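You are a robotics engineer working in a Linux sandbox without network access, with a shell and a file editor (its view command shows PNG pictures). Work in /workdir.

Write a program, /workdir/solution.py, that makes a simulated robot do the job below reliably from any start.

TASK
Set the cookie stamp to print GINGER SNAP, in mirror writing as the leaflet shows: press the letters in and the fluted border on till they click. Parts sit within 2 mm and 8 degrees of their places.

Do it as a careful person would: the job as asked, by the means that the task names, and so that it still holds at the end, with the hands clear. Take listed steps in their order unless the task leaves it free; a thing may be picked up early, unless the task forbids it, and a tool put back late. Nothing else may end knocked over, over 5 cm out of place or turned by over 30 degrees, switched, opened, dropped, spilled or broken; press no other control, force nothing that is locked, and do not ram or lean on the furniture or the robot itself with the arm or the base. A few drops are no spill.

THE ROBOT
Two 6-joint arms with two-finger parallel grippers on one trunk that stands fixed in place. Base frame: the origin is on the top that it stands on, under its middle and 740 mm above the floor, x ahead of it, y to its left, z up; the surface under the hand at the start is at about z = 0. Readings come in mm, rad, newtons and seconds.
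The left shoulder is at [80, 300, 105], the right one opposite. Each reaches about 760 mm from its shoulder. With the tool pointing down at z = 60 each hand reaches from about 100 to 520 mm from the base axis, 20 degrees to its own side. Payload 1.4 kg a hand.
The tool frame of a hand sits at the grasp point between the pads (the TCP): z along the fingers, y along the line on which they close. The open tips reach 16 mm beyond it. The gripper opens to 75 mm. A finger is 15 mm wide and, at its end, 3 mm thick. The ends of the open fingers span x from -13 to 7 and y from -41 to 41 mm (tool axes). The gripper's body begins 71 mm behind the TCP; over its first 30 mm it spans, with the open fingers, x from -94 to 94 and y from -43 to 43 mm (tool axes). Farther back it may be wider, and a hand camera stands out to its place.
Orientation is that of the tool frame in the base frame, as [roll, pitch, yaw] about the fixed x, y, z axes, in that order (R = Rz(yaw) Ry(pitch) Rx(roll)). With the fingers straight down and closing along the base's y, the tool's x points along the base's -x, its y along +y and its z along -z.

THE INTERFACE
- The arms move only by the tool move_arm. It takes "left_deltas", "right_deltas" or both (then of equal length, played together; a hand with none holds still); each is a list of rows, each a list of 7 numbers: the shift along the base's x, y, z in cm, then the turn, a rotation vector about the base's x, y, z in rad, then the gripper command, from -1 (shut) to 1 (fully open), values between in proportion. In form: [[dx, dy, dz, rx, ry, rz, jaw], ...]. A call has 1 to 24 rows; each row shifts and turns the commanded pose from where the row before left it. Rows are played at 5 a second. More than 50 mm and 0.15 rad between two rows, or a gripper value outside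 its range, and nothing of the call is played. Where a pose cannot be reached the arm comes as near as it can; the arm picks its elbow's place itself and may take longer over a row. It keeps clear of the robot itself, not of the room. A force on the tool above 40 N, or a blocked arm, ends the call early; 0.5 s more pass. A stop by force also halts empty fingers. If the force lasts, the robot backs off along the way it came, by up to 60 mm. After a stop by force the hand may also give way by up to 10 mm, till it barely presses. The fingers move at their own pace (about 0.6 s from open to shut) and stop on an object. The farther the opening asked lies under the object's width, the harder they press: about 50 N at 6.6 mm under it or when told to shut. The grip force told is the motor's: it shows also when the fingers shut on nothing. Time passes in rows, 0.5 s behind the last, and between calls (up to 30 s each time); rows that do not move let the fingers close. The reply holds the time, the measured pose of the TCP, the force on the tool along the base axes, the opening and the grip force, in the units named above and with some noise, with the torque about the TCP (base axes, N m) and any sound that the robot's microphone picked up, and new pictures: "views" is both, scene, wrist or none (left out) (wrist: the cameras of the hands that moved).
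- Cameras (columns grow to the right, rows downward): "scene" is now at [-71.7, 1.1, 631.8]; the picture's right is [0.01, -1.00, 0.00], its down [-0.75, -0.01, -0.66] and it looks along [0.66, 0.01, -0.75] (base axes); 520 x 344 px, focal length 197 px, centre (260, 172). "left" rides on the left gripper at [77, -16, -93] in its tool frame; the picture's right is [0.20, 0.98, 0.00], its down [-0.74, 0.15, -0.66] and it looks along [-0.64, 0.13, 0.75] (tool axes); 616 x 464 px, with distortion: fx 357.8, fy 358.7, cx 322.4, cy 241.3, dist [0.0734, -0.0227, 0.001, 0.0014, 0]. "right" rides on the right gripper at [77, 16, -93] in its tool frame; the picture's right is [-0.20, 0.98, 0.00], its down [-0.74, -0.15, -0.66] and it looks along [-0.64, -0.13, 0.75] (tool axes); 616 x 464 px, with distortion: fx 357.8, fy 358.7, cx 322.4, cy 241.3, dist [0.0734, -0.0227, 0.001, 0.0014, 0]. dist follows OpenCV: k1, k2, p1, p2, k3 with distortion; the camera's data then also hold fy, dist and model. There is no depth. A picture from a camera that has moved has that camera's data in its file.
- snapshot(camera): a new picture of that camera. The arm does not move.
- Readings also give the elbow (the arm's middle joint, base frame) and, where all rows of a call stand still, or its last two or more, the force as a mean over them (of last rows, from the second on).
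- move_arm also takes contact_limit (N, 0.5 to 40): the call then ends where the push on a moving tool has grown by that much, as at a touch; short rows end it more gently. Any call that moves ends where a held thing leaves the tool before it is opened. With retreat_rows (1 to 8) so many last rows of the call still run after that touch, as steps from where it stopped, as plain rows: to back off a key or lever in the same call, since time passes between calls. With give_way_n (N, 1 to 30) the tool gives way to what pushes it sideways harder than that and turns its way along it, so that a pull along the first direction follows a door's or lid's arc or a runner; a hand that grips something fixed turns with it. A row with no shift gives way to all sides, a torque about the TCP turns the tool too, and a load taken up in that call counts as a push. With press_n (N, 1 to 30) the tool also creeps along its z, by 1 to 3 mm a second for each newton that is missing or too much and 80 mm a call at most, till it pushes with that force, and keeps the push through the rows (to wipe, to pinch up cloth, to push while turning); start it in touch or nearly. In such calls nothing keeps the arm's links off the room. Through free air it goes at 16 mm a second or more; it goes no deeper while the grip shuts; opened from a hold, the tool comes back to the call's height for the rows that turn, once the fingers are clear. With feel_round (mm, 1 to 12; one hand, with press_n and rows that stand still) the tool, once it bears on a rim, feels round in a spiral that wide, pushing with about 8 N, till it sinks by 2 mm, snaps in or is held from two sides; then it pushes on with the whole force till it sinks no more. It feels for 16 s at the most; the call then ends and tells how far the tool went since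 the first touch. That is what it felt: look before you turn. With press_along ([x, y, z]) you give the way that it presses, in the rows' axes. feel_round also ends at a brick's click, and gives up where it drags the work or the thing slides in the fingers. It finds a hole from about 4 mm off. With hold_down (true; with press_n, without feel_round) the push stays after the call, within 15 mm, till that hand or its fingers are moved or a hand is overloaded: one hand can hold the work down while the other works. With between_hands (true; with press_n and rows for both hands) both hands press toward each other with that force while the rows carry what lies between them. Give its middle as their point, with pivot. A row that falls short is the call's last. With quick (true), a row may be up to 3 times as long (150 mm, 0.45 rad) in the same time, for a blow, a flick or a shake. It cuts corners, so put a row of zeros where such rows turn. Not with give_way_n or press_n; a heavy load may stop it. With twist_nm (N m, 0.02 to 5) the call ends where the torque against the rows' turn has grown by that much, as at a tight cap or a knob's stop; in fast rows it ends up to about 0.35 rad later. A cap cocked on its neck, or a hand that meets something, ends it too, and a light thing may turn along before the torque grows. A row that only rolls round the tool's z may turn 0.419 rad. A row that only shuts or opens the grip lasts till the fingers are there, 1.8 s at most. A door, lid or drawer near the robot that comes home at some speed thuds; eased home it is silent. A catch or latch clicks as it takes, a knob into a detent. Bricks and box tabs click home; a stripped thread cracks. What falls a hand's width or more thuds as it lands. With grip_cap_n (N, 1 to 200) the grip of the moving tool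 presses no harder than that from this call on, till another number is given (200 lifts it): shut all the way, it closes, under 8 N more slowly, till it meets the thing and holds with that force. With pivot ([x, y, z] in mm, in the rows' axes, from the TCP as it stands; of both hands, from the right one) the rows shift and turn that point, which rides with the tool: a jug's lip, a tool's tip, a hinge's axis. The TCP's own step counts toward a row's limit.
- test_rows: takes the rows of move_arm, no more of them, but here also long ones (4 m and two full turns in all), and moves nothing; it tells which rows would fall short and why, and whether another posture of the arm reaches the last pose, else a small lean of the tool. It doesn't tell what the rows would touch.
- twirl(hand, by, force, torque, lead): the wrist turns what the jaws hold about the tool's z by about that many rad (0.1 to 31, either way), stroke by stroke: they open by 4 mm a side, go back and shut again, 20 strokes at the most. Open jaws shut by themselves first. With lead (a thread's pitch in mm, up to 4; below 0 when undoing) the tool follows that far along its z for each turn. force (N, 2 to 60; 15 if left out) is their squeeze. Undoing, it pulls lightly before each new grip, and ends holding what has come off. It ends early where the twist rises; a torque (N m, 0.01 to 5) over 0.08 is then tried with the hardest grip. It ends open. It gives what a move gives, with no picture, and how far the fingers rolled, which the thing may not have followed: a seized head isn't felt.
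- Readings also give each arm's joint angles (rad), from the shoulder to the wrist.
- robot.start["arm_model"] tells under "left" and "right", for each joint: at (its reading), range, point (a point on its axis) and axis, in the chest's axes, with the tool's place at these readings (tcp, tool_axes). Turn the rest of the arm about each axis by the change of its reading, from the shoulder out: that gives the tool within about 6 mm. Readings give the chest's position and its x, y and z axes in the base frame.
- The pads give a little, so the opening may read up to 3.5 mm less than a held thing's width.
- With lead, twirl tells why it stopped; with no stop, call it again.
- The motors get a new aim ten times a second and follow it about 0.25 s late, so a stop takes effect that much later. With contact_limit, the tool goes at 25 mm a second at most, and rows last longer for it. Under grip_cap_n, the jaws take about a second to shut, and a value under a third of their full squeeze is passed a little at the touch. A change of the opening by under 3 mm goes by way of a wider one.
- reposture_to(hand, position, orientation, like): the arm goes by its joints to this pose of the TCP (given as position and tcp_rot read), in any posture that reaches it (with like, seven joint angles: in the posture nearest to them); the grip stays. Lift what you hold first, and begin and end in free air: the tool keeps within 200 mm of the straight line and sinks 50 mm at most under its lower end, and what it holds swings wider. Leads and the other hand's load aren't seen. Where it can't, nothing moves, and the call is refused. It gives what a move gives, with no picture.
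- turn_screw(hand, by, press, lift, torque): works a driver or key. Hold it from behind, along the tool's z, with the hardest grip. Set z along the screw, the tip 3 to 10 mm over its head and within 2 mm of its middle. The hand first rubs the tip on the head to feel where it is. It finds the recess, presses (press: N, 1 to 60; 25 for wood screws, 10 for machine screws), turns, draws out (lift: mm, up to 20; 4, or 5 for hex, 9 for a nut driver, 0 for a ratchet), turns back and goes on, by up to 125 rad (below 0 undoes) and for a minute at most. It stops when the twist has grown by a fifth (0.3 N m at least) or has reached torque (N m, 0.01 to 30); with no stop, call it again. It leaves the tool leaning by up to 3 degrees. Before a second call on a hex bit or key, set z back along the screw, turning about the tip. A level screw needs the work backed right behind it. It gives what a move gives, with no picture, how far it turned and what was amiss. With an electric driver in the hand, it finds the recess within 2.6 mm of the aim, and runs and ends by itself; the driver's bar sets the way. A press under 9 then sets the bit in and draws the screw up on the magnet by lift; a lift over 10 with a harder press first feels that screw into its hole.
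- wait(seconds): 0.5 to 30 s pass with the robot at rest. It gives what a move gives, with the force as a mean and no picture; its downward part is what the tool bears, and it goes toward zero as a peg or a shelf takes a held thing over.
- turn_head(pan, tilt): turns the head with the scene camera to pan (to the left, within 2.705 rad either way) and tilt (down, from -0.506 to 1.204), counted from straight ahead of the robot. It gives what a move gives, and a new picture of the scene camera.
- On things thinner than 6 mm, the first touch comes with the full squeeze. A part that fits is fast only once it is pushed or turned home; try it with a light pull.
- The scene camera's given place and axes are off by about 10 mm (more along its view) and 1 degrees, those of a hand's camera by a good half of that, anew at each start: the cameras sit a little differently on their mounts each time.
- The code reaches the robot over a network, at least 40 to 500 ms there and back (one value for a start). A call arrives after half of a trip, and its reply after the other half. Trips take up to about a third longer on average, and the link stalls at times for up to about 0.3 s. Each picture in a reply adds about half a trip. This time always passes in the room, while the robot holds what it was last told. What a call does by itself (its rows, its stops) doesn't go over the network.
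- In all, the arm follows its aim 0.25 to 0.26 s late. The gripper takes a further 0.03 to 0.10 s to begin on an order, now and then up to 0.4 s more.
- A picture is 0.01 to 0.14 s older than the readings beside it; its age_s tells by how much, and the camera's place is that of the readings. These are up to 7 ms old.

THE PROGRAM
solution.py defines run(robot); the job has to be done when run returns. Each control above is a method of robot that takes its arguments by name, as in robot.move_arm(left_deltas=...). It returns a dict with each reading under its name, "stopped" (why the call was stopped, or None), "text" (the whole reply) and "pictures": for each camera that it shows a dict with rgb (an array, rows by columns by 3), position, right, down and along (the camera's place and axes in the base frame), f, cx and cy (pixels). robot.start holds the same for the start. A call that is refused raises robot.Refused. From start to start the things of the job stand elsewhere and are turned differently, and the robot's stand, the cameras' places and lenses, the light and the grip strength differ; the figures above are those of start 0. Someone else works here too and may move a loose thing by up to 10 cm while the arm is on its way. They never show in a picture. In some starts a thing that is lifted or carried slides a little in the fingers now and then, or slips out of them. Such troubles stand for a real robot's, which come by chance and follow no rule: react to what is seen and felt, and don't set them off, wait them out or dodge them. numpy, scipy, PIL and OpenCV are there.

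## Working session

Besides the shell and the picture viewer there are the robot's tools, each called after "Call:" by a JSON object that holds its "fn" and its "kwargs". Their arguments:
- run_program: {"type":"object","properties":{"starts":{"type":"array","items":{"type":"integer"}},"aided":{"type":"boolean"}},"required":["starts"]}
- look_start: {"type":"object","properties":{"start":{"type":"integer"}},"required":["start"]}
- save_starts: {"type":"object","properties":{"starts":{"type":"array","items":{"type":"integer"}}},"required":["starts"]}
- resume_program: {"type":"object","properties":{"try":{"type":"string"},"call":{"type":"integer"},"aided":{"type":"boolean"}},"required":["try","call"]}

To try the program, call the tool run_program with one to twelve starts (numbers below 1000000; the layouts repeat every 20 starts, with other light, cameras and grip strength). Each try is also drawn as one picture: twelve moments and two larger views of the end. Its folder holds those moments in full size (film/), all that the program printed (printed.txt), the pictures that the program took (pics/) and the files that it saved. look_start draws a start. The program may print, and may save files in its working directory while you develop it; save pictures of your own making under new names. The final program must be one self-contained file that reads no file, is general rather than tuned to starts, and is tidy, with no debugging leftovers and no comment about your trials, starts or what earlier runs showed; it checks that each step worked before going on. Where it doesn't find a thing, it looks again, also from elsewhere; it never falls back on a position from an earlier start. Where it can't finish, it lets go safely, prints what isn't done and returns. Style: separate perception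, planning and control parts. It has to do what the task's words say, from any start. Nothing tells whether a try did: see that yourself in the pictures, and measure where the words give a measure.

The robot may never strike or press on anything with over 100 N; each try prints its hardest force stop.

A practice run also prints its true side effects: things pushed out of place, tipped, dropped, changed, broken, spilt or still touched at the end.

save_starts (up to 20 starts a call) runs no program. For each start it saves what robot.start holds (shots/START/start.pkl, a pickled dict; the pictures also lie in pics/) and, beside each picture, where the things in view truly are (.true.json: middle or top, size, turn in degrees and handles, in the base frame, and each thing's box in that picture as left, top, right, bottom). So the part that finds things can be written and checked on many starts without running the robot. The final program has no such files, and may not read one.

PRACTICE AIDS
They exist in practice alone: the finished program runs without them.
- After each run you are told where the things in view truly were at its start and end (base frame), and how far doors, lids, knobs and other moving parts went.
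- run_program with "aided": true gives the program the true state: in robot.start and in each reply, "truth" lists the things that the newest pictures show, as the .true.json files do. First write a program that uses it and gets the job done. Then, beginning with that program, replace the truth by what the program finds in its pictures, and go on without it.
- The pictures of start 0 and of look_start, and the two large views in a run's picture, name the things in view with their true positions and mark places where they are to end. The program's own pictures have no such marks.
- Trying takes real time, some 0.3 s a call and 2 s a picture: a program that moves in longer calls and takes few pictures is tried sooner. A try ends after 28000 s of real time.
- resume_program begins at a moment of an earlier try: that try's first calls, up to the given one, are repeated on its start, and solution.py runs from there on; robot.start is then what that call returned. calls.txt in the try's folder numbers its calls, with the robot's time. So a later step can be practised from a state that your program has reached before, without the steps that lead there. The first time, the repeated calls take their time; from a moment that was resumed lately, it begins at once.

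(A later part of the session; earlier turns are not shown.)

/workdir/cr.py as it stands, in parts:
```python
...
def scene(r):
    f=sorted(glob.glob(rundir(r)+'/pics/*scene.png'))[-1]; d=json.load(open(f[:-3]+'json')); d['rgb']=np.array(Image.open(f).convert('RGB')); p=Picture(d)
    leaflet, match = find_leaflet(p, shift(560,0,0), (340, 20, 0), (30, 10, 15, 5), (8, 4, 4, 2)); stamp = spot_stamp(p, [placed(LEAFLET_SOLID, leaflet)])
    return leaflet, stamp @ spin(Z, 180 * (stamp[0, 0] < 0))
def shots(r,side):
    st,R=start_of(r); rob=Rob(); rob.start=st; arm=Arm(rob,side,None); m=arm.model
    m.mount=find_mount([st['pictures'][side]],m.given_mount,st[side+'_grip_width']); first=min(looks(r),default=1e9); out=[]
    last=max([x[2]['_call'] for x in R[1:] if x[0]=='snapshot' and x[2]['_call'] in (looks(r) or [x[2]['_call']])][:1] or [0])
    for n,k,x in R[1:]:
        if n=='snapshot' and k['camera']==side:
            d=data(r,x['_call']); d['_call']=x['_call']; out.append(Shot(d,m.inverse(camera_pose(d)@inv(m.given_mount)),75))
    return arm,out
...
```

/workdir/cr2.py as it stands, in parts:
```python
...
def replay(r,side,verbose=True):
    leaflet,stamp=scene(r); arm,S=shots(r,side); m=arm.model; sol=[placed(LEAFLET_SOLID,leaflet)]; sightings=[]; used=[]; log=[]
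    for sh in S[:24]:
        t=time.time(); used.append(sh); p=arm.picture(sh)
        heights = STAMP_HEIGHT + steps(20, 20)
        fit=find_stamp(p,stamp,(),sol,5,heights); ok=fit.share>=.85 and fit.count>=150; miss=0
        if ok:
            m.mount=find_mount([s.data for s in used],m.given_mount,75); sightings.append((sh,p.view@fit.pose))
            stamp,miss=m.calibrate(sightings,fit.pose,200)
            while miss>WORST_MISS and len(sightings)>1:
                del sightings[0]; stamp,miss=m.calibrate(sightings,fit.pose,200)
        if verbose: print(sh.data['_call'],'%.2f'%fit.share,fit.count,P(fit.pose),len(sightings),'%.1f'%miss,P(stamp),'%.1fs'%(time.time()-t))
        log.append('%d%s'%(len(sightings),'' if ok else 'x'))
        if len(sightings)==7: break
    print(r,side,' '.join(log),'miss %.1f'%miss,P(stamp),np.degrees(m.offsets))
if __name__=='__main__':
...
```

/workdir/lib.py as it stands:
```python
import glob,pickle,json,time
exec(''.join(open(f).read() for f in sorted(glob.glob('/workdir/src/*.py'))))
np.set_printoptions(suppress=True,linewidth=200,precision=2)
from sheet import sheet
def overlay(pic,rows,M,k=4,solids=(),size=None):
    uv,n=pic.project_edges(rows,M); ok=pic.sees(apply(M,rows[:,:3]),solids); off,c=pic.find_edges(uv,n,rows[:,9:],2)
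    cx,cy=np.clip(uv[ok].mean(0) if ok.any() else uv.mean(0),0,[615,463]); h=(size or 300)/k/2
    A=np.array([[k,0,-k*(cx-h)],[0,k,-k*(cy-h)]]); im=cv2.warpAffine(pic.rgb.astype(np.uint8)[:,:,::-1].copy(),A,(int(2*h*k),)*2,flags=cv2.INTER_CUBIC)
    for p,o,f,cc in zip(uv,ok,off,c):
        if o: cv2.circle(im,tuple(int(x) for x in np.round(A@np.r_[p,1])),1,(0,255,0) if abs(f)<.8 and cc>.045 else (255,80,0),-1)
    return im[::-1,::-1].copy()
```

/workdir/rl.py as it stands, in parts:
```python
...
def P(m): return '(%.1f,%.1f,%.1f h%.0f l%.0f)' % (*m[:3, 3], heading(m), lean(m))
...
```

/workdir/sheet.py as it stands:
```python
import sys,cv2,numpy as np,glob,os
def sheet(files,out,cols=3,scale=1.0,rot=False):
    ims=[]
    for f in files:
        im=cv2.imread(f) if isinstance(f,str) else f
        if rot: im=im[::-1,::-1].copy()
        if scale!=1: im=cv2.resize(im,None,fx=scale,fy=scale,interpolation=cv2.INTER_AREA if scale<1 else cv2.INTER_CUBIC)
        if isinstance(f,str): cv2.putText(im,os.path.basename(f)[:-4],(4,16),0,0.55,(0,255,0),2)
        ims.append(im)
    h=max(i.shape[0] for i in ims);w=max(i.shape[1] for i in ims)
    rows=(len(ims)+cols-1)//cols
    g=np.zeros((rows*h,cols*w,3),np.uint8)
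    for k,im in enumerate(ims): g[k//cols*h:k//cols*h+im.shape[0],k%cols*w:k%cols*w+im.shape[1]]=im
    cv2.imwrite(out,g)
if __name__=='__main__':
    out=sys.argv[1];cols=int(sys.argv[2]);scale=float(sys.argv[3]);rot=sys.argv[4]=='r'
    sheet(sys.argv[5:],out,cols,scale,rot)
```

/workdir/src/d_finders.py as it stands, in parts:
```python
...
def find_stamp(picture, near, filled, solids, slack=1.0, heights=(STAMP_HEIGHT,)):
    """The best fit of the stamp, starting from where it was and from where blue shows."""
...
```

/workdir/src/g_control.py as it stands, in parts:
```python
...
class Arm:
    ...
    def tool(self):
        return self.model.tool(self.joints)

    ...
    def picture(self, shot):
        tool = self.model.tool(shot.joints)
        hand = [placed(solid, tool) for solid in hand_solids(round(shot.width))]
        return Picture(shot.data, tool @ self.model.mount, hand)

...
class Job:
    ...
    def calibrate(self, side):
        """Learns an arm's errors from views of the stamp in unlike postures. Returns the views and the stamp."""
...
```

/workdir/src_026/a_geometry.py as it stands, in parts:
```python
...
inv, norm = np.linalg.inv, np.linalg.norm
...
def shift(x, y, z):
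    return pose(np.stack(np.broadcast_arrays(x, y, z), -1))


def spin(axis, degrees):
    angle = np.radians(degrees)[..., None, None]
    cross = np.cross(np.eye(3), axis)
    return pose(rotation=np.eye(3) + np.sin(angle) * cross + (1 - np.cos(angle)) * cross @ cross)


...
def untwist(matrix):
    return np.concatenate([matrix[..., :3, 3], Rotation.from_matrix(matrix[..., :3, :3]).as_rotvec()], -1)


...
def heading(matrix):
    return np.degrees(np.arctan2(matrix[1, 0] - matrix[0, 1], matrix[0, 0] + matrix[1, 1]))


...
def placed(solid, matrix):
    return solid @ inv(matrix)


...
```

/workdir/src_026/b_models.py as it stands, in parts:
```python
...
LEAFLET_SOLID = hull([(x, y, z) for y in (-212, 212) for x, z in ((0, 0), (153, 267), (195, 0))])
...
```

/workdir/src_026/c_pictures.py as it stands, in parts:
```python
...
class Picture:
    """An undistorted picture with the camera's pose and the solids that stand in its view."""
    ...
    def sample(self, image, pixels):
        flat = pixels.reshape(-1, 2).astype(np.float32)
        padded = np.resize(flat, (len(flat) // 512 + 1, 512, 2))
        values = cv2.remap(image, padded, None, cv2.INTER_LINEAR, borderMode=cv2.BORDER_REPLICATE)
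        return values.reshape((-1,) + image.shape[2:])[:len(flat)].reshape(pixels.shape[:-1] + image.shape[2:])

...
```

```bash
cd /workdir; cat > tmp/q.py <<'EOF'
from cr import *
import lib
r='027_start1003'; leaflet,stamp=scene(r); arm,S=shots(r,'left'); m=arm.model; sol=[placed(LEAFLET_SOLID,leaflet)]
stamp=shift(424,48,34)@spin(Z,-1)
orig=Picture.find_edges; K=[0,215,2.5]
def fe(self,pixels,across,colours,reach):
    off,con=orig(self,pixels,across,colours,reach); at=pixels+across*off[:,None]
    inner,outer=(self.sample(self.rgb,at+s*K[2]*across).mean(1) for s in (-1,1))
    blown=np.clip((np.maximum(inner,outer)-K[1])/(255-K[1]),0,1)
    return off-K[0]*blown*np.clip((inner-outer)/60,-1,1),con
Picture.find_edges=fe
P0=[arm.picture(sh) for sh in S[:32]]
for K[:] in ([0,215,2.5],[1,215,2.5],[1.5,215,2.5],[2,215,2.5],[1.5,180,2.5],[2,180,2.5],[2.5,200,2.5],[2,200,4]):
    fits=[find_stamp(p,stamp,(),sol,5,[34]) for p in P0]; sh=np.array([f.share for f in fits])
    sg=[(s,p.view@f.pose) for s,p,f in zip(S,P0,fits) if f.count>140 and abs(heading(f.pose))<20]
    st,miss=m.calibrate(sg,stamp,200); J=np.array([s.joints for s,_ in sg]); E=untwist(inv(st)@m.tool(J)@m.mount@np.array([x for _,x in sg]))
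    print(K,'share',np.percentile(sh,[0,25,50,75]),len(sg),'miss %.1f'%miss,'rms',(E*np.repeat([1,57.3],3)).std(0),P(st))
EOF
python tmp/q.py
```

```text
[0, 215, 2.5] share [0.56 0.75 0.79 0.86] 29 miss 16.5 rms [1.32 1.71 1.68 0.67 2.18 0.37] (422.5,45.0,34.0 h-1 l0)
[1, 215, 2.5] share [0.57 0.84 0.86 0.91] 30 miss 22.0 rms [1.42 1.54 1.67 0.95 2.76 0.43] (422.9,44.5,34.0 h-1 l0)
[1.5, 215, 2.5] share [0.59 0.83 0.89 0.93] 30 miss 18.6 rms [1.44 1.56 1.73 1.02 2.27 0.43] (422.1,44.1,34.0 h-1 l0)
[2, 215, 2.5] share [0.66 0.81 0.85 0.94] 30 miss 16.4 rms [1.52 1.65 1.9  1.14 1.98 0.44] (422.6,44.8,34.0 h-1 l0)
[1.5, 180, 2.5] share [0.59 0.83 0.87 0.94] 30 miss 18.2 rms [1.46 1.58 1.64 1.22 2.11 0.48] (422.3,43.8,34.0 h-2 l0)
[2, 180, 2.5] share [0.65 0.79 0.82 0.89] 30 miss 17.6 rms [1.6  1.65 1.78 1.37 2.11 0.49] (423.3,44.8,34.0 h-1 l0)
[2.5, 200, 2.5] share [0.58 0.68 0.76 0.8 ] 26 miss 14.3 rms [1.67 1.74 2.06 1.29 1.98 0.36] (423.5,46.6,34.0 h-1 l0)
[2, 200, 4] share [0.64 0.82 0.87 0.91] 29 miss 17.6 rms [1.53 1.51 1.59 0.93 1.95 0.32] (423.1,45.1,34.0 h-1 l0)
```

```bash
cd /workdir && ls && cat build.sh && wc -l src/*.py && diff -rq src src_026; ls runs | tail -5; cat tmp/q.py
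```

```text
__pycache__
ba0.py
bc.py
bh.py
bo0.py
bt.py
build.sh
bv.py
cal0.py
cr.py
cr2.py
dev_base.py
devwrap.py
devwrap_plain.py
e1.py
ed.py
em0.py
em1.py
exp_base.py
exp_reach.py
fing.py
fr.py
fr2.py
fr3.py
fr4.py
gl0.py
gl1.py
gl2.py
keep
kin.py
lay.py
lf0.py
lg.sh
lib.py
n7.py
n7b.py
n7c.py
n7d.py
n7e.py
n8.py
n9.py
old.py
pics
pl.py
pp.sh
rep.py
rl.py
rp.py
runs
sheet.py
shots
solution.py
src
src_016
src_017
src_019
src_024
src_026
src_v1
st0.py
start0
t1.py
t2.py
t3.py
t4.py
t5.py
t6.py
t7.py
t8.py
t9.py
te.py
tmp
tp.py
tq.py
tr.py
tr2.py
tv.py
v0.py
v1.py
v2.py
v3.py
v4.py
v5.py
v6.py
vis0.py
zoom.py
#!/bin/bash
cd /workdir
if [ "$1" = final ]; then cat src/*.py > solution.py; else cat src/*.py devwrap.py > solution.py; fi
python -m py_compile solution.py && wc -l solution.py
   121 src/a_geometry.py
   217 src/b_models.py
   165 src/c_pictures.py
   315 src/d_finders.py
   310 src/e_world.py
   412 src/f_planning.py
   608 src/g_control.py
  2148 total
027_start1013
027_start1015
027_start1016
027_start1017
027_start1019
from cr import *
import lib
r='027_start1003'; leaflet,stamp=scene(r); arm,S=shots(r,'left'); m=arm.model; sol=[placed(LEAFLET_SOLID,leaflet)]
stamp=shift(424,48,34)@spin(Z,-1)
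orig=Picture.find_edges; K=[0,215,2.5]
def fe(self,pixels,across,colours,reach):
    off,con=orig(self,pixels,across,colours,reach); at=pixels+across*off[:,None]
    inner,outer=(self.sample(self.rgb,at+s*K[2]*across).mean(1) for s in (-1,1))
    blown=np.clip((np.maximum(inner,outer)-K[1])/(255-K[1]),0,1)
    return off-K[0]*blown*np.clip((inner-outer)/60,-1,1),con
Picture.find_edges=fe
P0=[arm.picture(sh) for sh in S[:32]]
for K[:] in ([0,215,2.5],[1,215,2.5],[1.5,215,2.5],[2,215,2.5],[1.5,180,2.5],[2,180,2.5],[2.5,200,2.5],[2,200,4]):
    fits=[find_stamp(p,stamp,(),sol,5,[34]) for p in P0]; sh=np.array([f.share for f in fits])
    sg=[(s,p.view@f.pose) for s,p,f in zip(S,P0,fits) if f.count>140 and abs(heading(f.pose))<20]
    st,miss=m.calibrate(sg,stamp,200); J=np.array([s.joints for s,_ in sg]); E=untwist(inv(st)@m.tool(J)@m.mount@np.array([x for _,x in sg]))
    print(K,'share',np.percentile(sh,[0,25,50,75]),len(sg),'miss %.1f'%miss,'rms',(E*np.repeat([1,57.3],3)).std(0),P(st))
```

```bash
cd /workdir && cat src/a_geometry.py src/b_models.py src/c_pictures.py
```

```text
"""Sets a cookie stamp to print GINGER SNAP: presses in the ten letters, then the fluted border.

Parts: geometry, models of the things, perception, planning, control, and the job itself.
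Lengths are in mm. A pose is a 4x4 matrix; a solid is a convex set of planes (n, d), n.p + d <= 0.
"""
from collections import Counter, namedtuple
from functools import cached_property, lru_cache, partial

import cv2
import numpy as np
from scipy.optimize import least_squares
from scipy.spatial import ConvexHull
from scipy.spatial.transform import Rotation

cv2.setNumThreads(1)
inv, norm = np.linalg.inv, np.linalg.norm

# ======================================================================================
# Geometry
# ======================================================================================

X, Y, Z = np.eye(3)


def pose(place=(0, 0, 0), rotation=np.eye(3)):
    place, rotation = np.asarray(place, float), np.asarray(rotation, float)
    matrix = np.zeros(np.broadcast_shapes(place.shape[:-1], rotation.shape[:-2]) + (4, 4))
    matrix[..., :3, :3], matrix[..., :3, 3], matrix[..., 3, 3] = rotation, place, 1
    return matrix


def shift(x, y, z):
    return pose(np.stack(np.broadcast_arrays(x, y, z), -1))


def spin(axis, degrees):
    angle = np.radians(degrees)[..., None, None]
    cross = np.cross(np.eye(3), axis)
    return pose(rotation=np.eye(3) + np.sin(angle) * cross + (1 - np.cos(angle)) * cross @ cross)


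def twist(vector):
    """The pose for a shift and a rotation vector."""
    return pose(vector[:3], cv2.Rodrigues(np.array(vector[3:6], float))[0])


def untwist(matrix):
    return np.concatenate([matrix[..., :3, 3], Rotation.from_matrix(matrix[..., :3, :3]).as_rotvec()], -1)


def apply(matrix, points):
    moved = np.asarray(points, float) @ np.swapaxes(matrix[..., :3, :3], -1, -2)
    return moved + (matrix[:3, 3] if matrix.ndim == 2 else matrix[..., None, :3, 3])


def unit(vectors):
    return vectors / norm(vectors, axis=-1, keepdims=True)


def apart(a, b):
    """Distance and angle (degrees) between two poses."""
    step = untwist(inv(a) @ b)
    return norm(step[:3]), np.degrees(norm(step[3:]))


def moved(a, b, distance=14, degrees=20):
    """Whether two poses are farther apart than this."""
    return (np.array(apart(a, b)) > (distance, degrees)).any()


def lean(matrix):
    """Degrees between a pose's z axis and the vertical."""
    return np.degrees(np.arccos(np.clip(matrix[..., 2, 2], -1, 1)))


def heading(matrix):
    return np.degrees(np.arctan2(matrix[1, 0] - matrix[0, 1], matrix[0, 0] + matrix[1, 1]))


def levelled(matrix, height=None):
    return shift(*matrix[:2, 3], matrix[2, 3] if height is None else height) @ spin(Z, heading(matrix))


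def grid(*axes):
    return np.stack(np.meshgrid(*axes, indexing='ij'), -1).reshape(-1, len(axes)).astype(float)


def steps(reach, step):
    return np.arange(-reach, reach + step / 2, step)


def nudges(reach, step, turn=0, turn_step=1):
    """Level shifts and turns on a grid."""
    x, y, degrees = grid(steps(reach, step), steps(reach, step), steps(turn, turn_step)).T
    return shift(x, y, 0) @ spin(Z, degrees)


def box(low, high):
    return np.r_[np.c_[np.eye(3), np.negative(high)], np.c_[-np.eye(3), low]]


def hull(points):
    return np.unique(ConvexHull(points).equations.round(5), axis=0)


def placed(solid, matrix):
    return solid @ inv(matrix)


def gap(solid, points):
    """How far points lie outside a solid, at least."""
    return (points @ solid[:, :3].T + solid[:, 3]).max(-1)


def behind(solid, points, margin):
    """Which points a solid hides from the origin."""
    slope = points @ solid[:, :3].T
    crossing = (margin - solid[:, 3]) / np.where(slope == 0, 1e-9, slope)
    return np.where(slope < 0, crossing, 0).max(-1) < np.where(slope < 0, 1, np.minimum(crossing, 1)).min(-1)


# ======================================================================================
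# Models of the things
# ======================================================================================
# An edge point is a row: place, direction along the edge, direction out of the shape, and the
# mix of red, green and blue that falls on the way out (none: any change of colour counts).

RED, BLUE, BRIGHT, DARK, ANY = np.array([[.6, -1, 0], [-1, 0, 1], [.33] * 3, [-.33] * 3, [0] * 3])


def edge(start, end, outward, colour, step=2.5, trim=1.0):
    start, end = np.asarray(start, float), np.asarray(end, float)
    length = norm(end - start)
    count = max(1, round(length / step))
    along = (end - start) / length
    places = start + np.outer(trim + (length - 2 * trim) * (np.arange(count) + .5) / count, along)
    return np.c_[places, np.tile(np.r_[along, outward, colour], (count, 1))]


class Block:
    """The twelve edges of a box, each with the two faces that meet in it."""

    def __init__(self, low, high, colour, step):
        low, high = np.array(low, float), np.array(high, float)
        self.solid, self.corners = box(low, high), grid(*zip(low, high))
        rows, faces = [], []
        for i in range(6):
            for j in range(i + 1, 6):
                if i % 3 != j % 3:
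                    pair = self.solid[[i, j]]
                    ends = self.corners[np.abs(self.corners @ pair[:, :3].T + pair[:, 3]).max(1) < 1e-6]
                    rows.append(edge(*ends, pair[:, :3].sum(0), colour, step))
                    faces += [(i, j)] * len(rows[-1])
        self.points, self.faces = np.vstack(rows), np.array(faces)

    def edges(self, eye, creases=False):
        """The outline as seen from the eye and, if asked, the edges round every face that shows well."""
        slant = self.solid @ np.r_[eye, 1] / norm(eye)
        seen = (slant > .1 * creases)[self.faces].sum(1)
        return self.points[seen >= 1 if creases else seen == 1]


# A letter's frame: origin under its middle, x along its 16 mm side, y to the top of the glyph.
BODY_HEIGHT, LETTER_HEIGHT, STROKE = 22.2, 26.0, 1.1
MIDDLE, SIGN = np.array([0, 0, 12.]), np.array([0, 0, 24.1])
BODY = Block((-8.05, -10.05, 1.6), (8.05, 10.05, BODY_HEIGHT - .2), ANY, 1.8)
WHOLE_BODY = Block((-8.1, -10.1, .2), (8.1, 10.1, BODY_HEIGHT - .1), ANY, 1.8)
LETTER = Block((-8, -10, 0), (8, 10, LETTER_HEIGHT), ANY, 8)
SIGN_SOLID = box((-6.2, -8.2, BODY_HEIGHT), (6.2, 8.2, LETTER_HEIGHT))
STROKES = {
    'A': [[(-5.1, -7.1), (0, 7.1), (5.1, -7.1)], [(-3.3, -2.6), (3.3, -2.6)]],
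    'E': [[(-5.1, 7.1), (5.1, 7.1), (5.1, -7.1), (-5.1, -7.1)], [(5.1, .3), (-2.5, .3)]],
    'G': [[(-5, 5.1), (-2.5, 7.1), (2.5, 7.1), (5.1, 4.3), (5.1, -4.3), (2.5, -7.1), (-2.5, -7.1),
           (-5.1, -4.3), (-5.1, -.6), (-.6, -.6)]],
    'I': [[(-3.5, 7.1), (3.5, 7.1)], [(0, 7.1), (0, -7.1)], [(-3.5, -7.1), (3.5, -7.1)]],
    'N': [[(5.1, -7.1), (5.1, 7.1), (-5.1, -7.1), (-5.1, 7.1)]],
    'P': [[(5.1, -7.1), (5.1, 7.1), (-2.4, 7.1), (-5.1, 5), (-5.1, 1.1), (-2.4, -1.1), (5.1, -1.1)]],
    'R': [[(5.1, -7.1), (5.1, 7.1), (-2.5, 7.1), (-5.1, 5.1), (-5.1, 1.6), (-2.5, -.4), (5.1, -.4)],
          [(0, -.4), (-5.1, -7.1)]],
    'S': [[(-5, 5.2), (-2.6, 7.1), (2.6, 7.1), (5.1, 5.1), (5.1, 2.2), (2.6, .4), (-2.6, -.4), (-5.1, -2.2),
           (-5.1, -5.1), (-2.6, -7.1), (2.6, -7.1), (5, -5.2)]],
}
SAME_UPSIDE_DOWN = 'INS'


def on_face(points):
    """Which points in the plane lie on the face that bears the sign."""
    return (np.abs(points) < (7.6, 9.6)).all(-1)


class Glyph:
    """The raised red sign on a letter, in mirror writing."""

    def __init__(self, lines):
        self.segments = np.array([pair for line in lines for pair in zip(line, line[1:])], float)
        rows = []
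        for start, end in np.pad(self.segments, ((0, 0), (0, 0), (0, 1))):
            along = unit(end - start)
            side = np.cross(Z, along)
            for out in (side, -side):
                rows.append(edge(start + STROKE * out, end + STROKE * out, out, RED, 1.3, .2))
            for tip, out in ((start, -along), (end, along)):
                rows.append(np.r_[tip + STROKE * out, side, out, RED])
        rows = np.vstack(rows)
        self.outline = rows[self.distance(rows[:, :2] + .5 * rows[:, 6:8]) > .48]

    def distance(self, points):
        """How far points in the plane lie outside the strokes."""
        start, run = self.segments[:, 0], self.segments[:, 1] - self.segments[:, 0]
        offset = points[..., None, :] - start
        part = np.clip((offset * run).sum(-1) / (run * run).sum(-1), 0, 1)
        return norm(offset - part[..., None] * run, axis=-1).min(-1) - STROKE

    def edges(self, eye):
        """The outline of the red as seen from the eye, and the edges of the body that it leaves free."""
        sight = eye[:2] / max(eye[2] - LETTER_HEIGHT, 1)
        red = self.outline.copy()
        red[:, 2] = np.where(red[:, 6:8] @ sight > 0, BODY_HEIGHT, LETTER_HEIGHT)
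        red[~on_face(red[:, :2] + .5 * red[:, 6:8] + (BODY_HEIGHT - red[:, 2:3]) * sight), 9:] = ANY
        body = BODY.edges(eye)
        rows = np.r_[red, body]
        probe = np.r_[red[:, :2] + .7 * red[:, 6:8], body[:, :2]]
        rise = np.linspace(BODY_HEIGHT, LETTER_HEIGHT, 4) - rows[:, 2:3]
        room = self.distance(probe[:, None] + rise[..., None] * sight).min(1)
        return rows[room > np.repeat([.55, .8], [len(red), len(body)])]


GLYPHS = {name: Glyph(lines) for name, lines in STROKES.items()}

# The border's frame: origin under its middle, y along its length.
BORDER_HEIGHT, HOLE_HALF, WALL_MIDDLE = 28.0, np.array([35.6, 66.4]), np.array([37.2, 68.2])
BORDER = Block((-39.4, -70.7, .8), (39.4, 70.7, BORDER_HEIGHT), RED, 2.3)
HOLE = Block((*-HOLE_HALF, 2.3), (*HOLE_HALF, BORDER_HEIGHT), RED, 2.3)
WALLS = [box((-39, -70, 0), (-35.4, 70, 28)), box((35.4, -70, 0), (39, 70, 28)),
         box((-39, -70, 0), (39, -66.4, 28)), box((-39, 66.4, 0), (39, 70, 28))]


def rectangle(half, height, step):
    corners = np.c_[np.multiply(half, [(1, 1), (-1, 1), (-1, -1), (1, -1)]), [height] * 4]
    return np.vstack([np.linspace(a, b, round(norm(b - a) / step), endpoint=False)
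                      for a, b in zip(corners, np.roll(corners, 1, 0))])


def border_edges(eye):
    """The border's outline and that of the opening through it.

    Seen at a flat angle, the top of a far wall may glare; from near, the crease inside it stands in for it.
    """
    outline = BORDER.edges(eye)
    outline[:, :2] -= .57 * outline[:, 6:8] * np.abs(outline[:, 5:6])
    rims = HOLE.points[HOLE.points[:, 5] == 0] * np.r_[[1] * 6, -1, -1, 0, 1, 1, 1]
    other = HOLE.corners[:2, 2].sum() - rims[:, 2:3]
    through = eye + (rims[:, :3] - eye) * (other - eye[2]) / (rims[:, 2:3] - eye[2])
    creases = rims[((eye - rims[:, :3]) * rims[:, 6:9]).sum(1) > 15] * np.r_[[1] * 9, ANY]

    def glaring(rows):
        distance = norm(eye - rows[:, :3], axis=1)
        return (rows[:, 2] == BORDER_HEIGHT) & (distance < 260) & (eye[2] - BORDER_HEIGHT < .68 * distance)

    return np.r_[outline[~glaring(outline)], creases[glaring(creases)] + np.r_[.45 * Z, [0] * 9],
                 rims[(np.abs(through[:, :2]) < HOLE_HALF - .5).all(1)]]


# The stamp's frame: origin on the middle of its blue plate, x toward the row of six sockets.
STAMP_HEIGHT, SOCKET_DEPTH, SOCKET_HALF = 34.0, 10.0, np.array([10.4, 8.4])
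PLATE = Block((-34.86, -65.91, -9.84), (34.86, 65.91, 0), BLUE, 3)
FOOT = box((-50, -80, -STAMP_HEIGHT), (50, 80, -10))
TEXT = 'GINGERSNAP'
SEATS = [shift(x, 20 * i - 10 * (count - 1), -SOCKET_DEPTH) @ spin(Z, -90)
         for x, count in ((19, 6), (-19, 4)) for i in range(count)]
BORDER_SEAT = shift(0, 0, -12)
UNDER_SIGN = box((-8, -10, 0), (8, 10, BODY_HEIGHT - 1.2))


def stamp_edges(eye, filled):
    """The plate's outline, the near rims of the empty sockets and the signs in the filled ones."""
    rows = [PLATE.edges(eye)]
    for socket, seat in enumerate(SEATS):
        if socket in filled:
            sign = GLYPHS[TEXT[socket]].edges(apply(inv(seat), eye))
            sign = sign[sign[:, 2] >= BODY_HEIGHT][::2]
            rows.append(np.c_[apply(seat, sign[:, :3]), sign[:, 3:6] @ seat[:3, :3].T,
                              sign[:, 6:9] @ seat[:3, :3].T, sign[:, 9:]])
            continue
        centre, half = seat[:3, 3] * [1, 1, 0], np.r_[SOCKET_HALF, 0]
        for out in (X, -X, Y, -Y):
            middle, run = centre + out * half, np.cross(Z, out) * half
            if (eye - middle) @ out > -3:
                rows.append(edge(middle - run, middle + run, -out, BRIGHT, 3.2, 1.5))
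    rows = np.vstack(rows)
    for socket in filled:
        rows = rows[~behind(placed(UNDER_SIGN, pose(-eye) @ SEATS[socket]), rows[:, :3] - eye, .8)]
    return rows


# The leaflet's frame: origin under the middle of its front edge, x to the back. It leans back.
LEAFLET_SOLID = hull([(x, y, z) for y in (-212, 212) for x, z in ((0, 0), (153, 267), (195, 0))])
LEAFLET_INK = np.array([[' .+#'.index(cell) for cell in row] for row in (
    '...... ..  .... ... ', '     +. ...... .. ..', '                    ', '.++.    +++.  ...   ',
    '.####+ .++++. .++++.', '+####+ .+++.. ..++. ', '..+++. .....   .... ', '                    ',
    '.    .        .. ...', ' ..    .#++.  ......', '.++++. +####+.#####+', '.+++++ #####+.#####+',
    '.++##. ..++#..#####+', '.....         ......', '....................')], float).ravel()
LEAFLET_CELLS = apply(spin(Y, 30), grid(np.arange(290, 0, -20), np.arange(190, -200, -20), [0])[:, ::-1])

# The hand, in the tool's frame. FINGER: corners of one finger, y counted from its inner face.
DOWN, TIP, JAW_OPEN = spin(Y, 180), 14.0, 75.0
FINGER = np.array([(6.42, 2.36, 15.04), (6.69, 7.19, -13.04), (7.01, 22.44, -50), (4.88, .03, 14.54),
                   (-6.42, -.35, 12.34), (-37.34, 1.32, -22), (6, 0, -22), (6, 0, -14), (-75, 3, -64),
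                   (9, 3, -66), (9, 34, -66)])
PALM = np.r_[grid([-94, -72, 72, 94], steps(43, 17.2), [-71]), grid([-40, 0, 40], [-43, 0, 43], [-71]),
             grid([-92], [-20, 0, 20], [-58]), grid([-94, 0, 100], [-43, 43], [-105]),
             grid([-50, 50], [-45, 45], [-150, -210])]


def fingers(opening):
    return [(FINGER + Y * opening / 2) * [1, side, 1] for side in (1, -1)]


def finger_edges(opening):
    return np.vstack([edge(corners[a], corners[b], Y * side * out, DARK, 2.2, 1.5)
                      for corners, side in zip(fingers(opening), (1, -1))
                      for a, b, out in ((0, 1, 1), (1, 2, 1), (3, 4, -1), (4, 5, -1))])


@lru_cache
def hand_solids(opening):
    """What hides things from the hand's own camera."""
    pieces = [0, 1, 3, 4, 5, 6], [1, 2, 5, 7, 8, 9, 10]
    return [hull(corners[piece]) for corners in fingers(opening) for piece in pieces] + [
        box((-94, -45, -140), (10, 45, -62))]


def hand_points(opening):
    """Points on the hand that must keep clear of things."""
    return np.vstack([np.linspace(corners[a], corners[b], count) for corners in fingers(opening)
                      for a, b, count in ((0, 1, 4), (1, 2, 3), (4, 5, 5), (5, 8, 3), (3, 4, 2))] + [PALM])


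# ======================================================================================
# Perception
# ======================================================================================

CELL = 2.5
TABLE = np.stack(np.meshgrid(np.arange(20, 700, CELL), np.arange(-700, 700, CELL), [0.], indexing='ij'), -1)[:, :, 0]


class Fit(namedtuple('Fit', 'pose share count')):
    """A fitted pose, with the share and the number of edge points that the picture bears out."""

    @property
    def merit(self):
        return self.count * self.share ** 2


@lru_cache
def lens_maps(fx, fy, cx, cy, distortion, shape):
    lens = np.array([[fx, 0, cx], [0, fy, cy], [0, 0, 1]])
    u, v = cv2.initUndistortRectifyMap(lens, np.array(distortion), None, lens, shape[::-1], cv2.CV_32FC1)
    return u, v, (u > 3) & (u < shape[1] - 4) & (v > 3) & (v < shape[0] - 4)


def camera_pose(data):
    axes = Rotation.from_matrix(np.transpose([data['right'], data['down'], data['along']]))
    return pose(data['position'], axes.as_matrix())


class Picture:
    """An undistorted picture with the camera's pose and the solids that stand in its view."""

    def __init__(self, data, camera=None, solids=()):
        self.focal = np.array([data['f'], data.get('fy', data['f'])])
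        self.centre = np.array([data['cx'], data['cy']])
        rgb = np.asarray(data['rgb'], np.float32)
        u, v, self.valid = lens_maps(*self.focal, *self.centre, tuple(data.get('dist', (0.,) * 5)), rgb.shape[:2])
        self.rgb = np.clip(cv2.remap(rgb, u, v, cv2.INTER_CUBIC, borderMode=cv2.BORDER_REPLICATE), 0, 255)
        camera = camera_pose(data) if camera is None else camera
        self.camera, self.view, self.eye, self.solids = camera, inv(camera), camera[:3, 3], list(solids)

    @cached_property
    def red(self):
        red, green, blue = cv2.split(self.rgb)
        return np.clip((red + blue - 2 * green) / (red + green + blue + 30) / .18 - .1, 0, 1)

    @cached_property
    def warmth(self):
        """Below zero on the blue plate, well above it on wood."""
        red, _, blue = cv2.split(cv2.GaussianBlur(self.rgb, (0, 0), 1))
        return (red - blue) / (red + blue + 20)

    def distance(self, point):
        return norm(point - self.eye)

    def scale(self, point):
        """Pixels to the mm at a point."""
        return self.focal[0] / max(apply(self.view, point)[2], 50)

    def pixels(self, points):
        local = apply(self.view, points)
        return local[..., :2] / np.maximum(local[..., 2:], 1) * self.focal + self.centre

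    def on_level(self, pixels, height):
        """Where the rays through pixels meet a level plane."""
        flat = (pixels - self.centre) / self.focal
        rays = np.concatenate([flat, np.ones_like(flat[..., :1])], -1) @ self.camera[:3, :3].T
        return self.eye + rays * (height - self.eye[2]) / np.minimum(rays[..., 2:], -1e-3)

    def sample(self, image, pixels):
        flat = pixels.reshape(-1, 2).astype(np.float32)
        padded = np.resize(flat, (len(flat) // 512 + 1, 512, 2))
        values = cv2.remap(image, padded, None, cv2.INTER_LINEAR, borderMode=cv2.BORDER_REPLICATE)
        return values.reshape((-1,) + image.shape[2:])[:len(flat)].reshape(pixels.shape[:-1] + image.shape[2:])

    def sees(self, points, solids=(), margin=.8):
        """Which points lie in the picture with nothing in front of them."""
        pixels = self.pixels(points)
        inside = np.clip(pixels, 0, np.array(self.valid.shape[::-1]) - 1).astype(int)
        seen = self.valid[inside[..., 1], inside[..., 0]] & (np.abs(pixels - inside).max(-1) < 1)
        local = apply(self.view, points)
        seen &= local[..., 2] > 20
        for solid in (*self.solids, *solids):
            seen &= ~behind(solid @ self.camera, local, margin)
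        return seen

    def open_to(self, height, solids=(), margin=2):
        """A mask of the pixels whose rays get down to a level."""
        rows, columns = self.valid.shape
        pixels = np.stack(np.meshgrid(np.arange(1.5, columns, 4), np.arange(1.5, rows, 4)), -1)
        seen = self.sees(self.on_level(pixels, height), solids, margin).astype(np.float32)
        return (cv2.resize(seen, (columns, rows)) > .7) * self.valid.astype(np.float32)

    def from_above(self, image, height):
        """An image laid out on the cells of the table, as if all it shows were at that height."""
        return self.sample(image, self.pixels(TABLE + Z * height))

    def project_edges(self, rows, matrix):
        """Pixels of edge points, and the directions across the edges and out of the shape."""
        pixels = self.pixels(apply(matrix, rows[:, :3]))
        along, out = (self.pixels(apply(matrix, rows[:, :3] + .01 * rows[:, k:k + 3])) - pixels for k in (3, 6))
        across = along[..., ::-1] * [1, -1] / (norm(along, axis=-1, keepdims=True) + 1e-12)
        return pixels, np.where((across * out).sum(-1, keepdims=True) < 0, -across, across)

    def contrast(self, inner, outer, colours):
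        """The step between two colours in the mix asked for, relative to their brightness."""
        step = inner - outer
        size = np.where(colours.any(-1), (step * colours).sum(-1), norm(step, axis=-1) * .5)
        return size / ((inner + outer).mean(-1) / 2 + 30)

    def find_edges(self, pixels, across, colours, reach):
        """For each edge point, how far off the edge lies in the picture, and its contrast."""
        steps = np.arange(-reach - 1.5, reach + 1.6, .5)
        lines = pixels[:, None] + steps[:, None] * across[:, None]
        along = across[:, None, ::-1] * [1, -1]
        profile = sum(self.sample(self.rgb, lines + k * along) for k in (-.8, 0, .8)) / 3
        fall = profile[:, :-4] - profile[:, 4:]
        fall = np.where(colours.any(-1)[:, None], (fall * colours[:, None]).sum(-1), norm(fall, axis=-1))
        steps, rows = steps[2:-2], np.arange(len(pixels))
        best = (fall * np.exp(-.5 * (steps / reach) ** 2))[:, 1:-1].argmax(1) + 1
        a, b, c = (fall[rows, best + k] for k in (-1, 0, 1))
        offset = steps[best] + .5 * np.clip(.5 * (a - c) / np.minimum(a - 2 * b + c, -1e-6), -1, 1)
        return offset, self.contrast(profile[rows, best], profile[rows, best + 4], colours)

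    def rate(self, edges, start, poses, solids=(), width=1.0):
        """How well a model's edges, as they look at start, meet the picture's at each of some poses."""
        rows = edges(apply(inv(start), self.eye))
        rows = rows[self.sees(apply(start, rows[:, :3]), solids)]
        if len(rows) < 8:
            return np.zeros(len(poses))
        rows = rows[::len(rows) // 160 + 1]
        across = self.project_edges(rows, start)[1] * max(1.5, width * self.scale(start[:3, 3]))
        pixels = self.pixels(apply(poses, rows[:, :3]))
        inner, outer = (self.sample(self.rgb, pixels + side * across) for side in (-1, 1))
        return np.clip(self.contrast(inner, outer, rows[:, 9:]), -.1, .25).mean(1)

    def fit(self, edges, start, spread, reach, solids=(), axes=np.eye(3), prior=None):
        """Fits a model's edges to those within reach (mm) in the picture.

        spread tells how far (mm, degrees) along and about the axes it may lie from the prior pose.
        """
        matrix, prior = start, start if prior is None else prior
        weights = np.kron(np.eye(2), axes.T @ prior[:3, :3]) / np.r_[spread[:3], np.radians(spread[3:])][:, None]
        stiffness, widest = weights.T @ weights, reach * self.scale(start[:3, 3])
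        for span in [round(r) for r in widest * .65 ** np.arange(8) if r > 2.5] + [2, 2]:
            rows = edges(apply(inv(matrix), self.eye))
            rows = rows[self.sees(apply(matrix, rows[:, :3]), solids)]
            if len(rows) < 8:
                return Fit(matrix, 0, 0)
            pixels, across = self.project_edges(rows, matrix)
            offset, contrast = self.find_edges(pixels, across, rows[:, 9:], span)
            found, target = contrast > .045, pixels + across * offset[:, None]
            for _ in range(3):
                local = apply(self.view @ matrix, rows[:, :3])
                depth = np.maximum(local[:, 2:], 1)
                miss = ((target - local[:, :2] / depth * self.focal - self.centre) * across).sum(1)
                pull = across * self.focal / depth
                pull = np.c_[pull, -(pull * local[:, :2] / depth).sum(1)] @ (self.view @ matrix)[:3, :3]
                slope = np.c_[pull, np.cross(rows[:, :3], pull)]
                weighted = slope.T * found / ((span / 4) ** 2 + miss ** 2)
                matrix = matrix @ twist(np.linalg.solve(
                    weighted @ slope + stiffness, weighted @ miss - stiffness @ untwist(inv(prior) @ matrix)))
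        good = found & (np.abs(miss) < 1)
        return Fit(matrix, good.mean(), good.sum())
```

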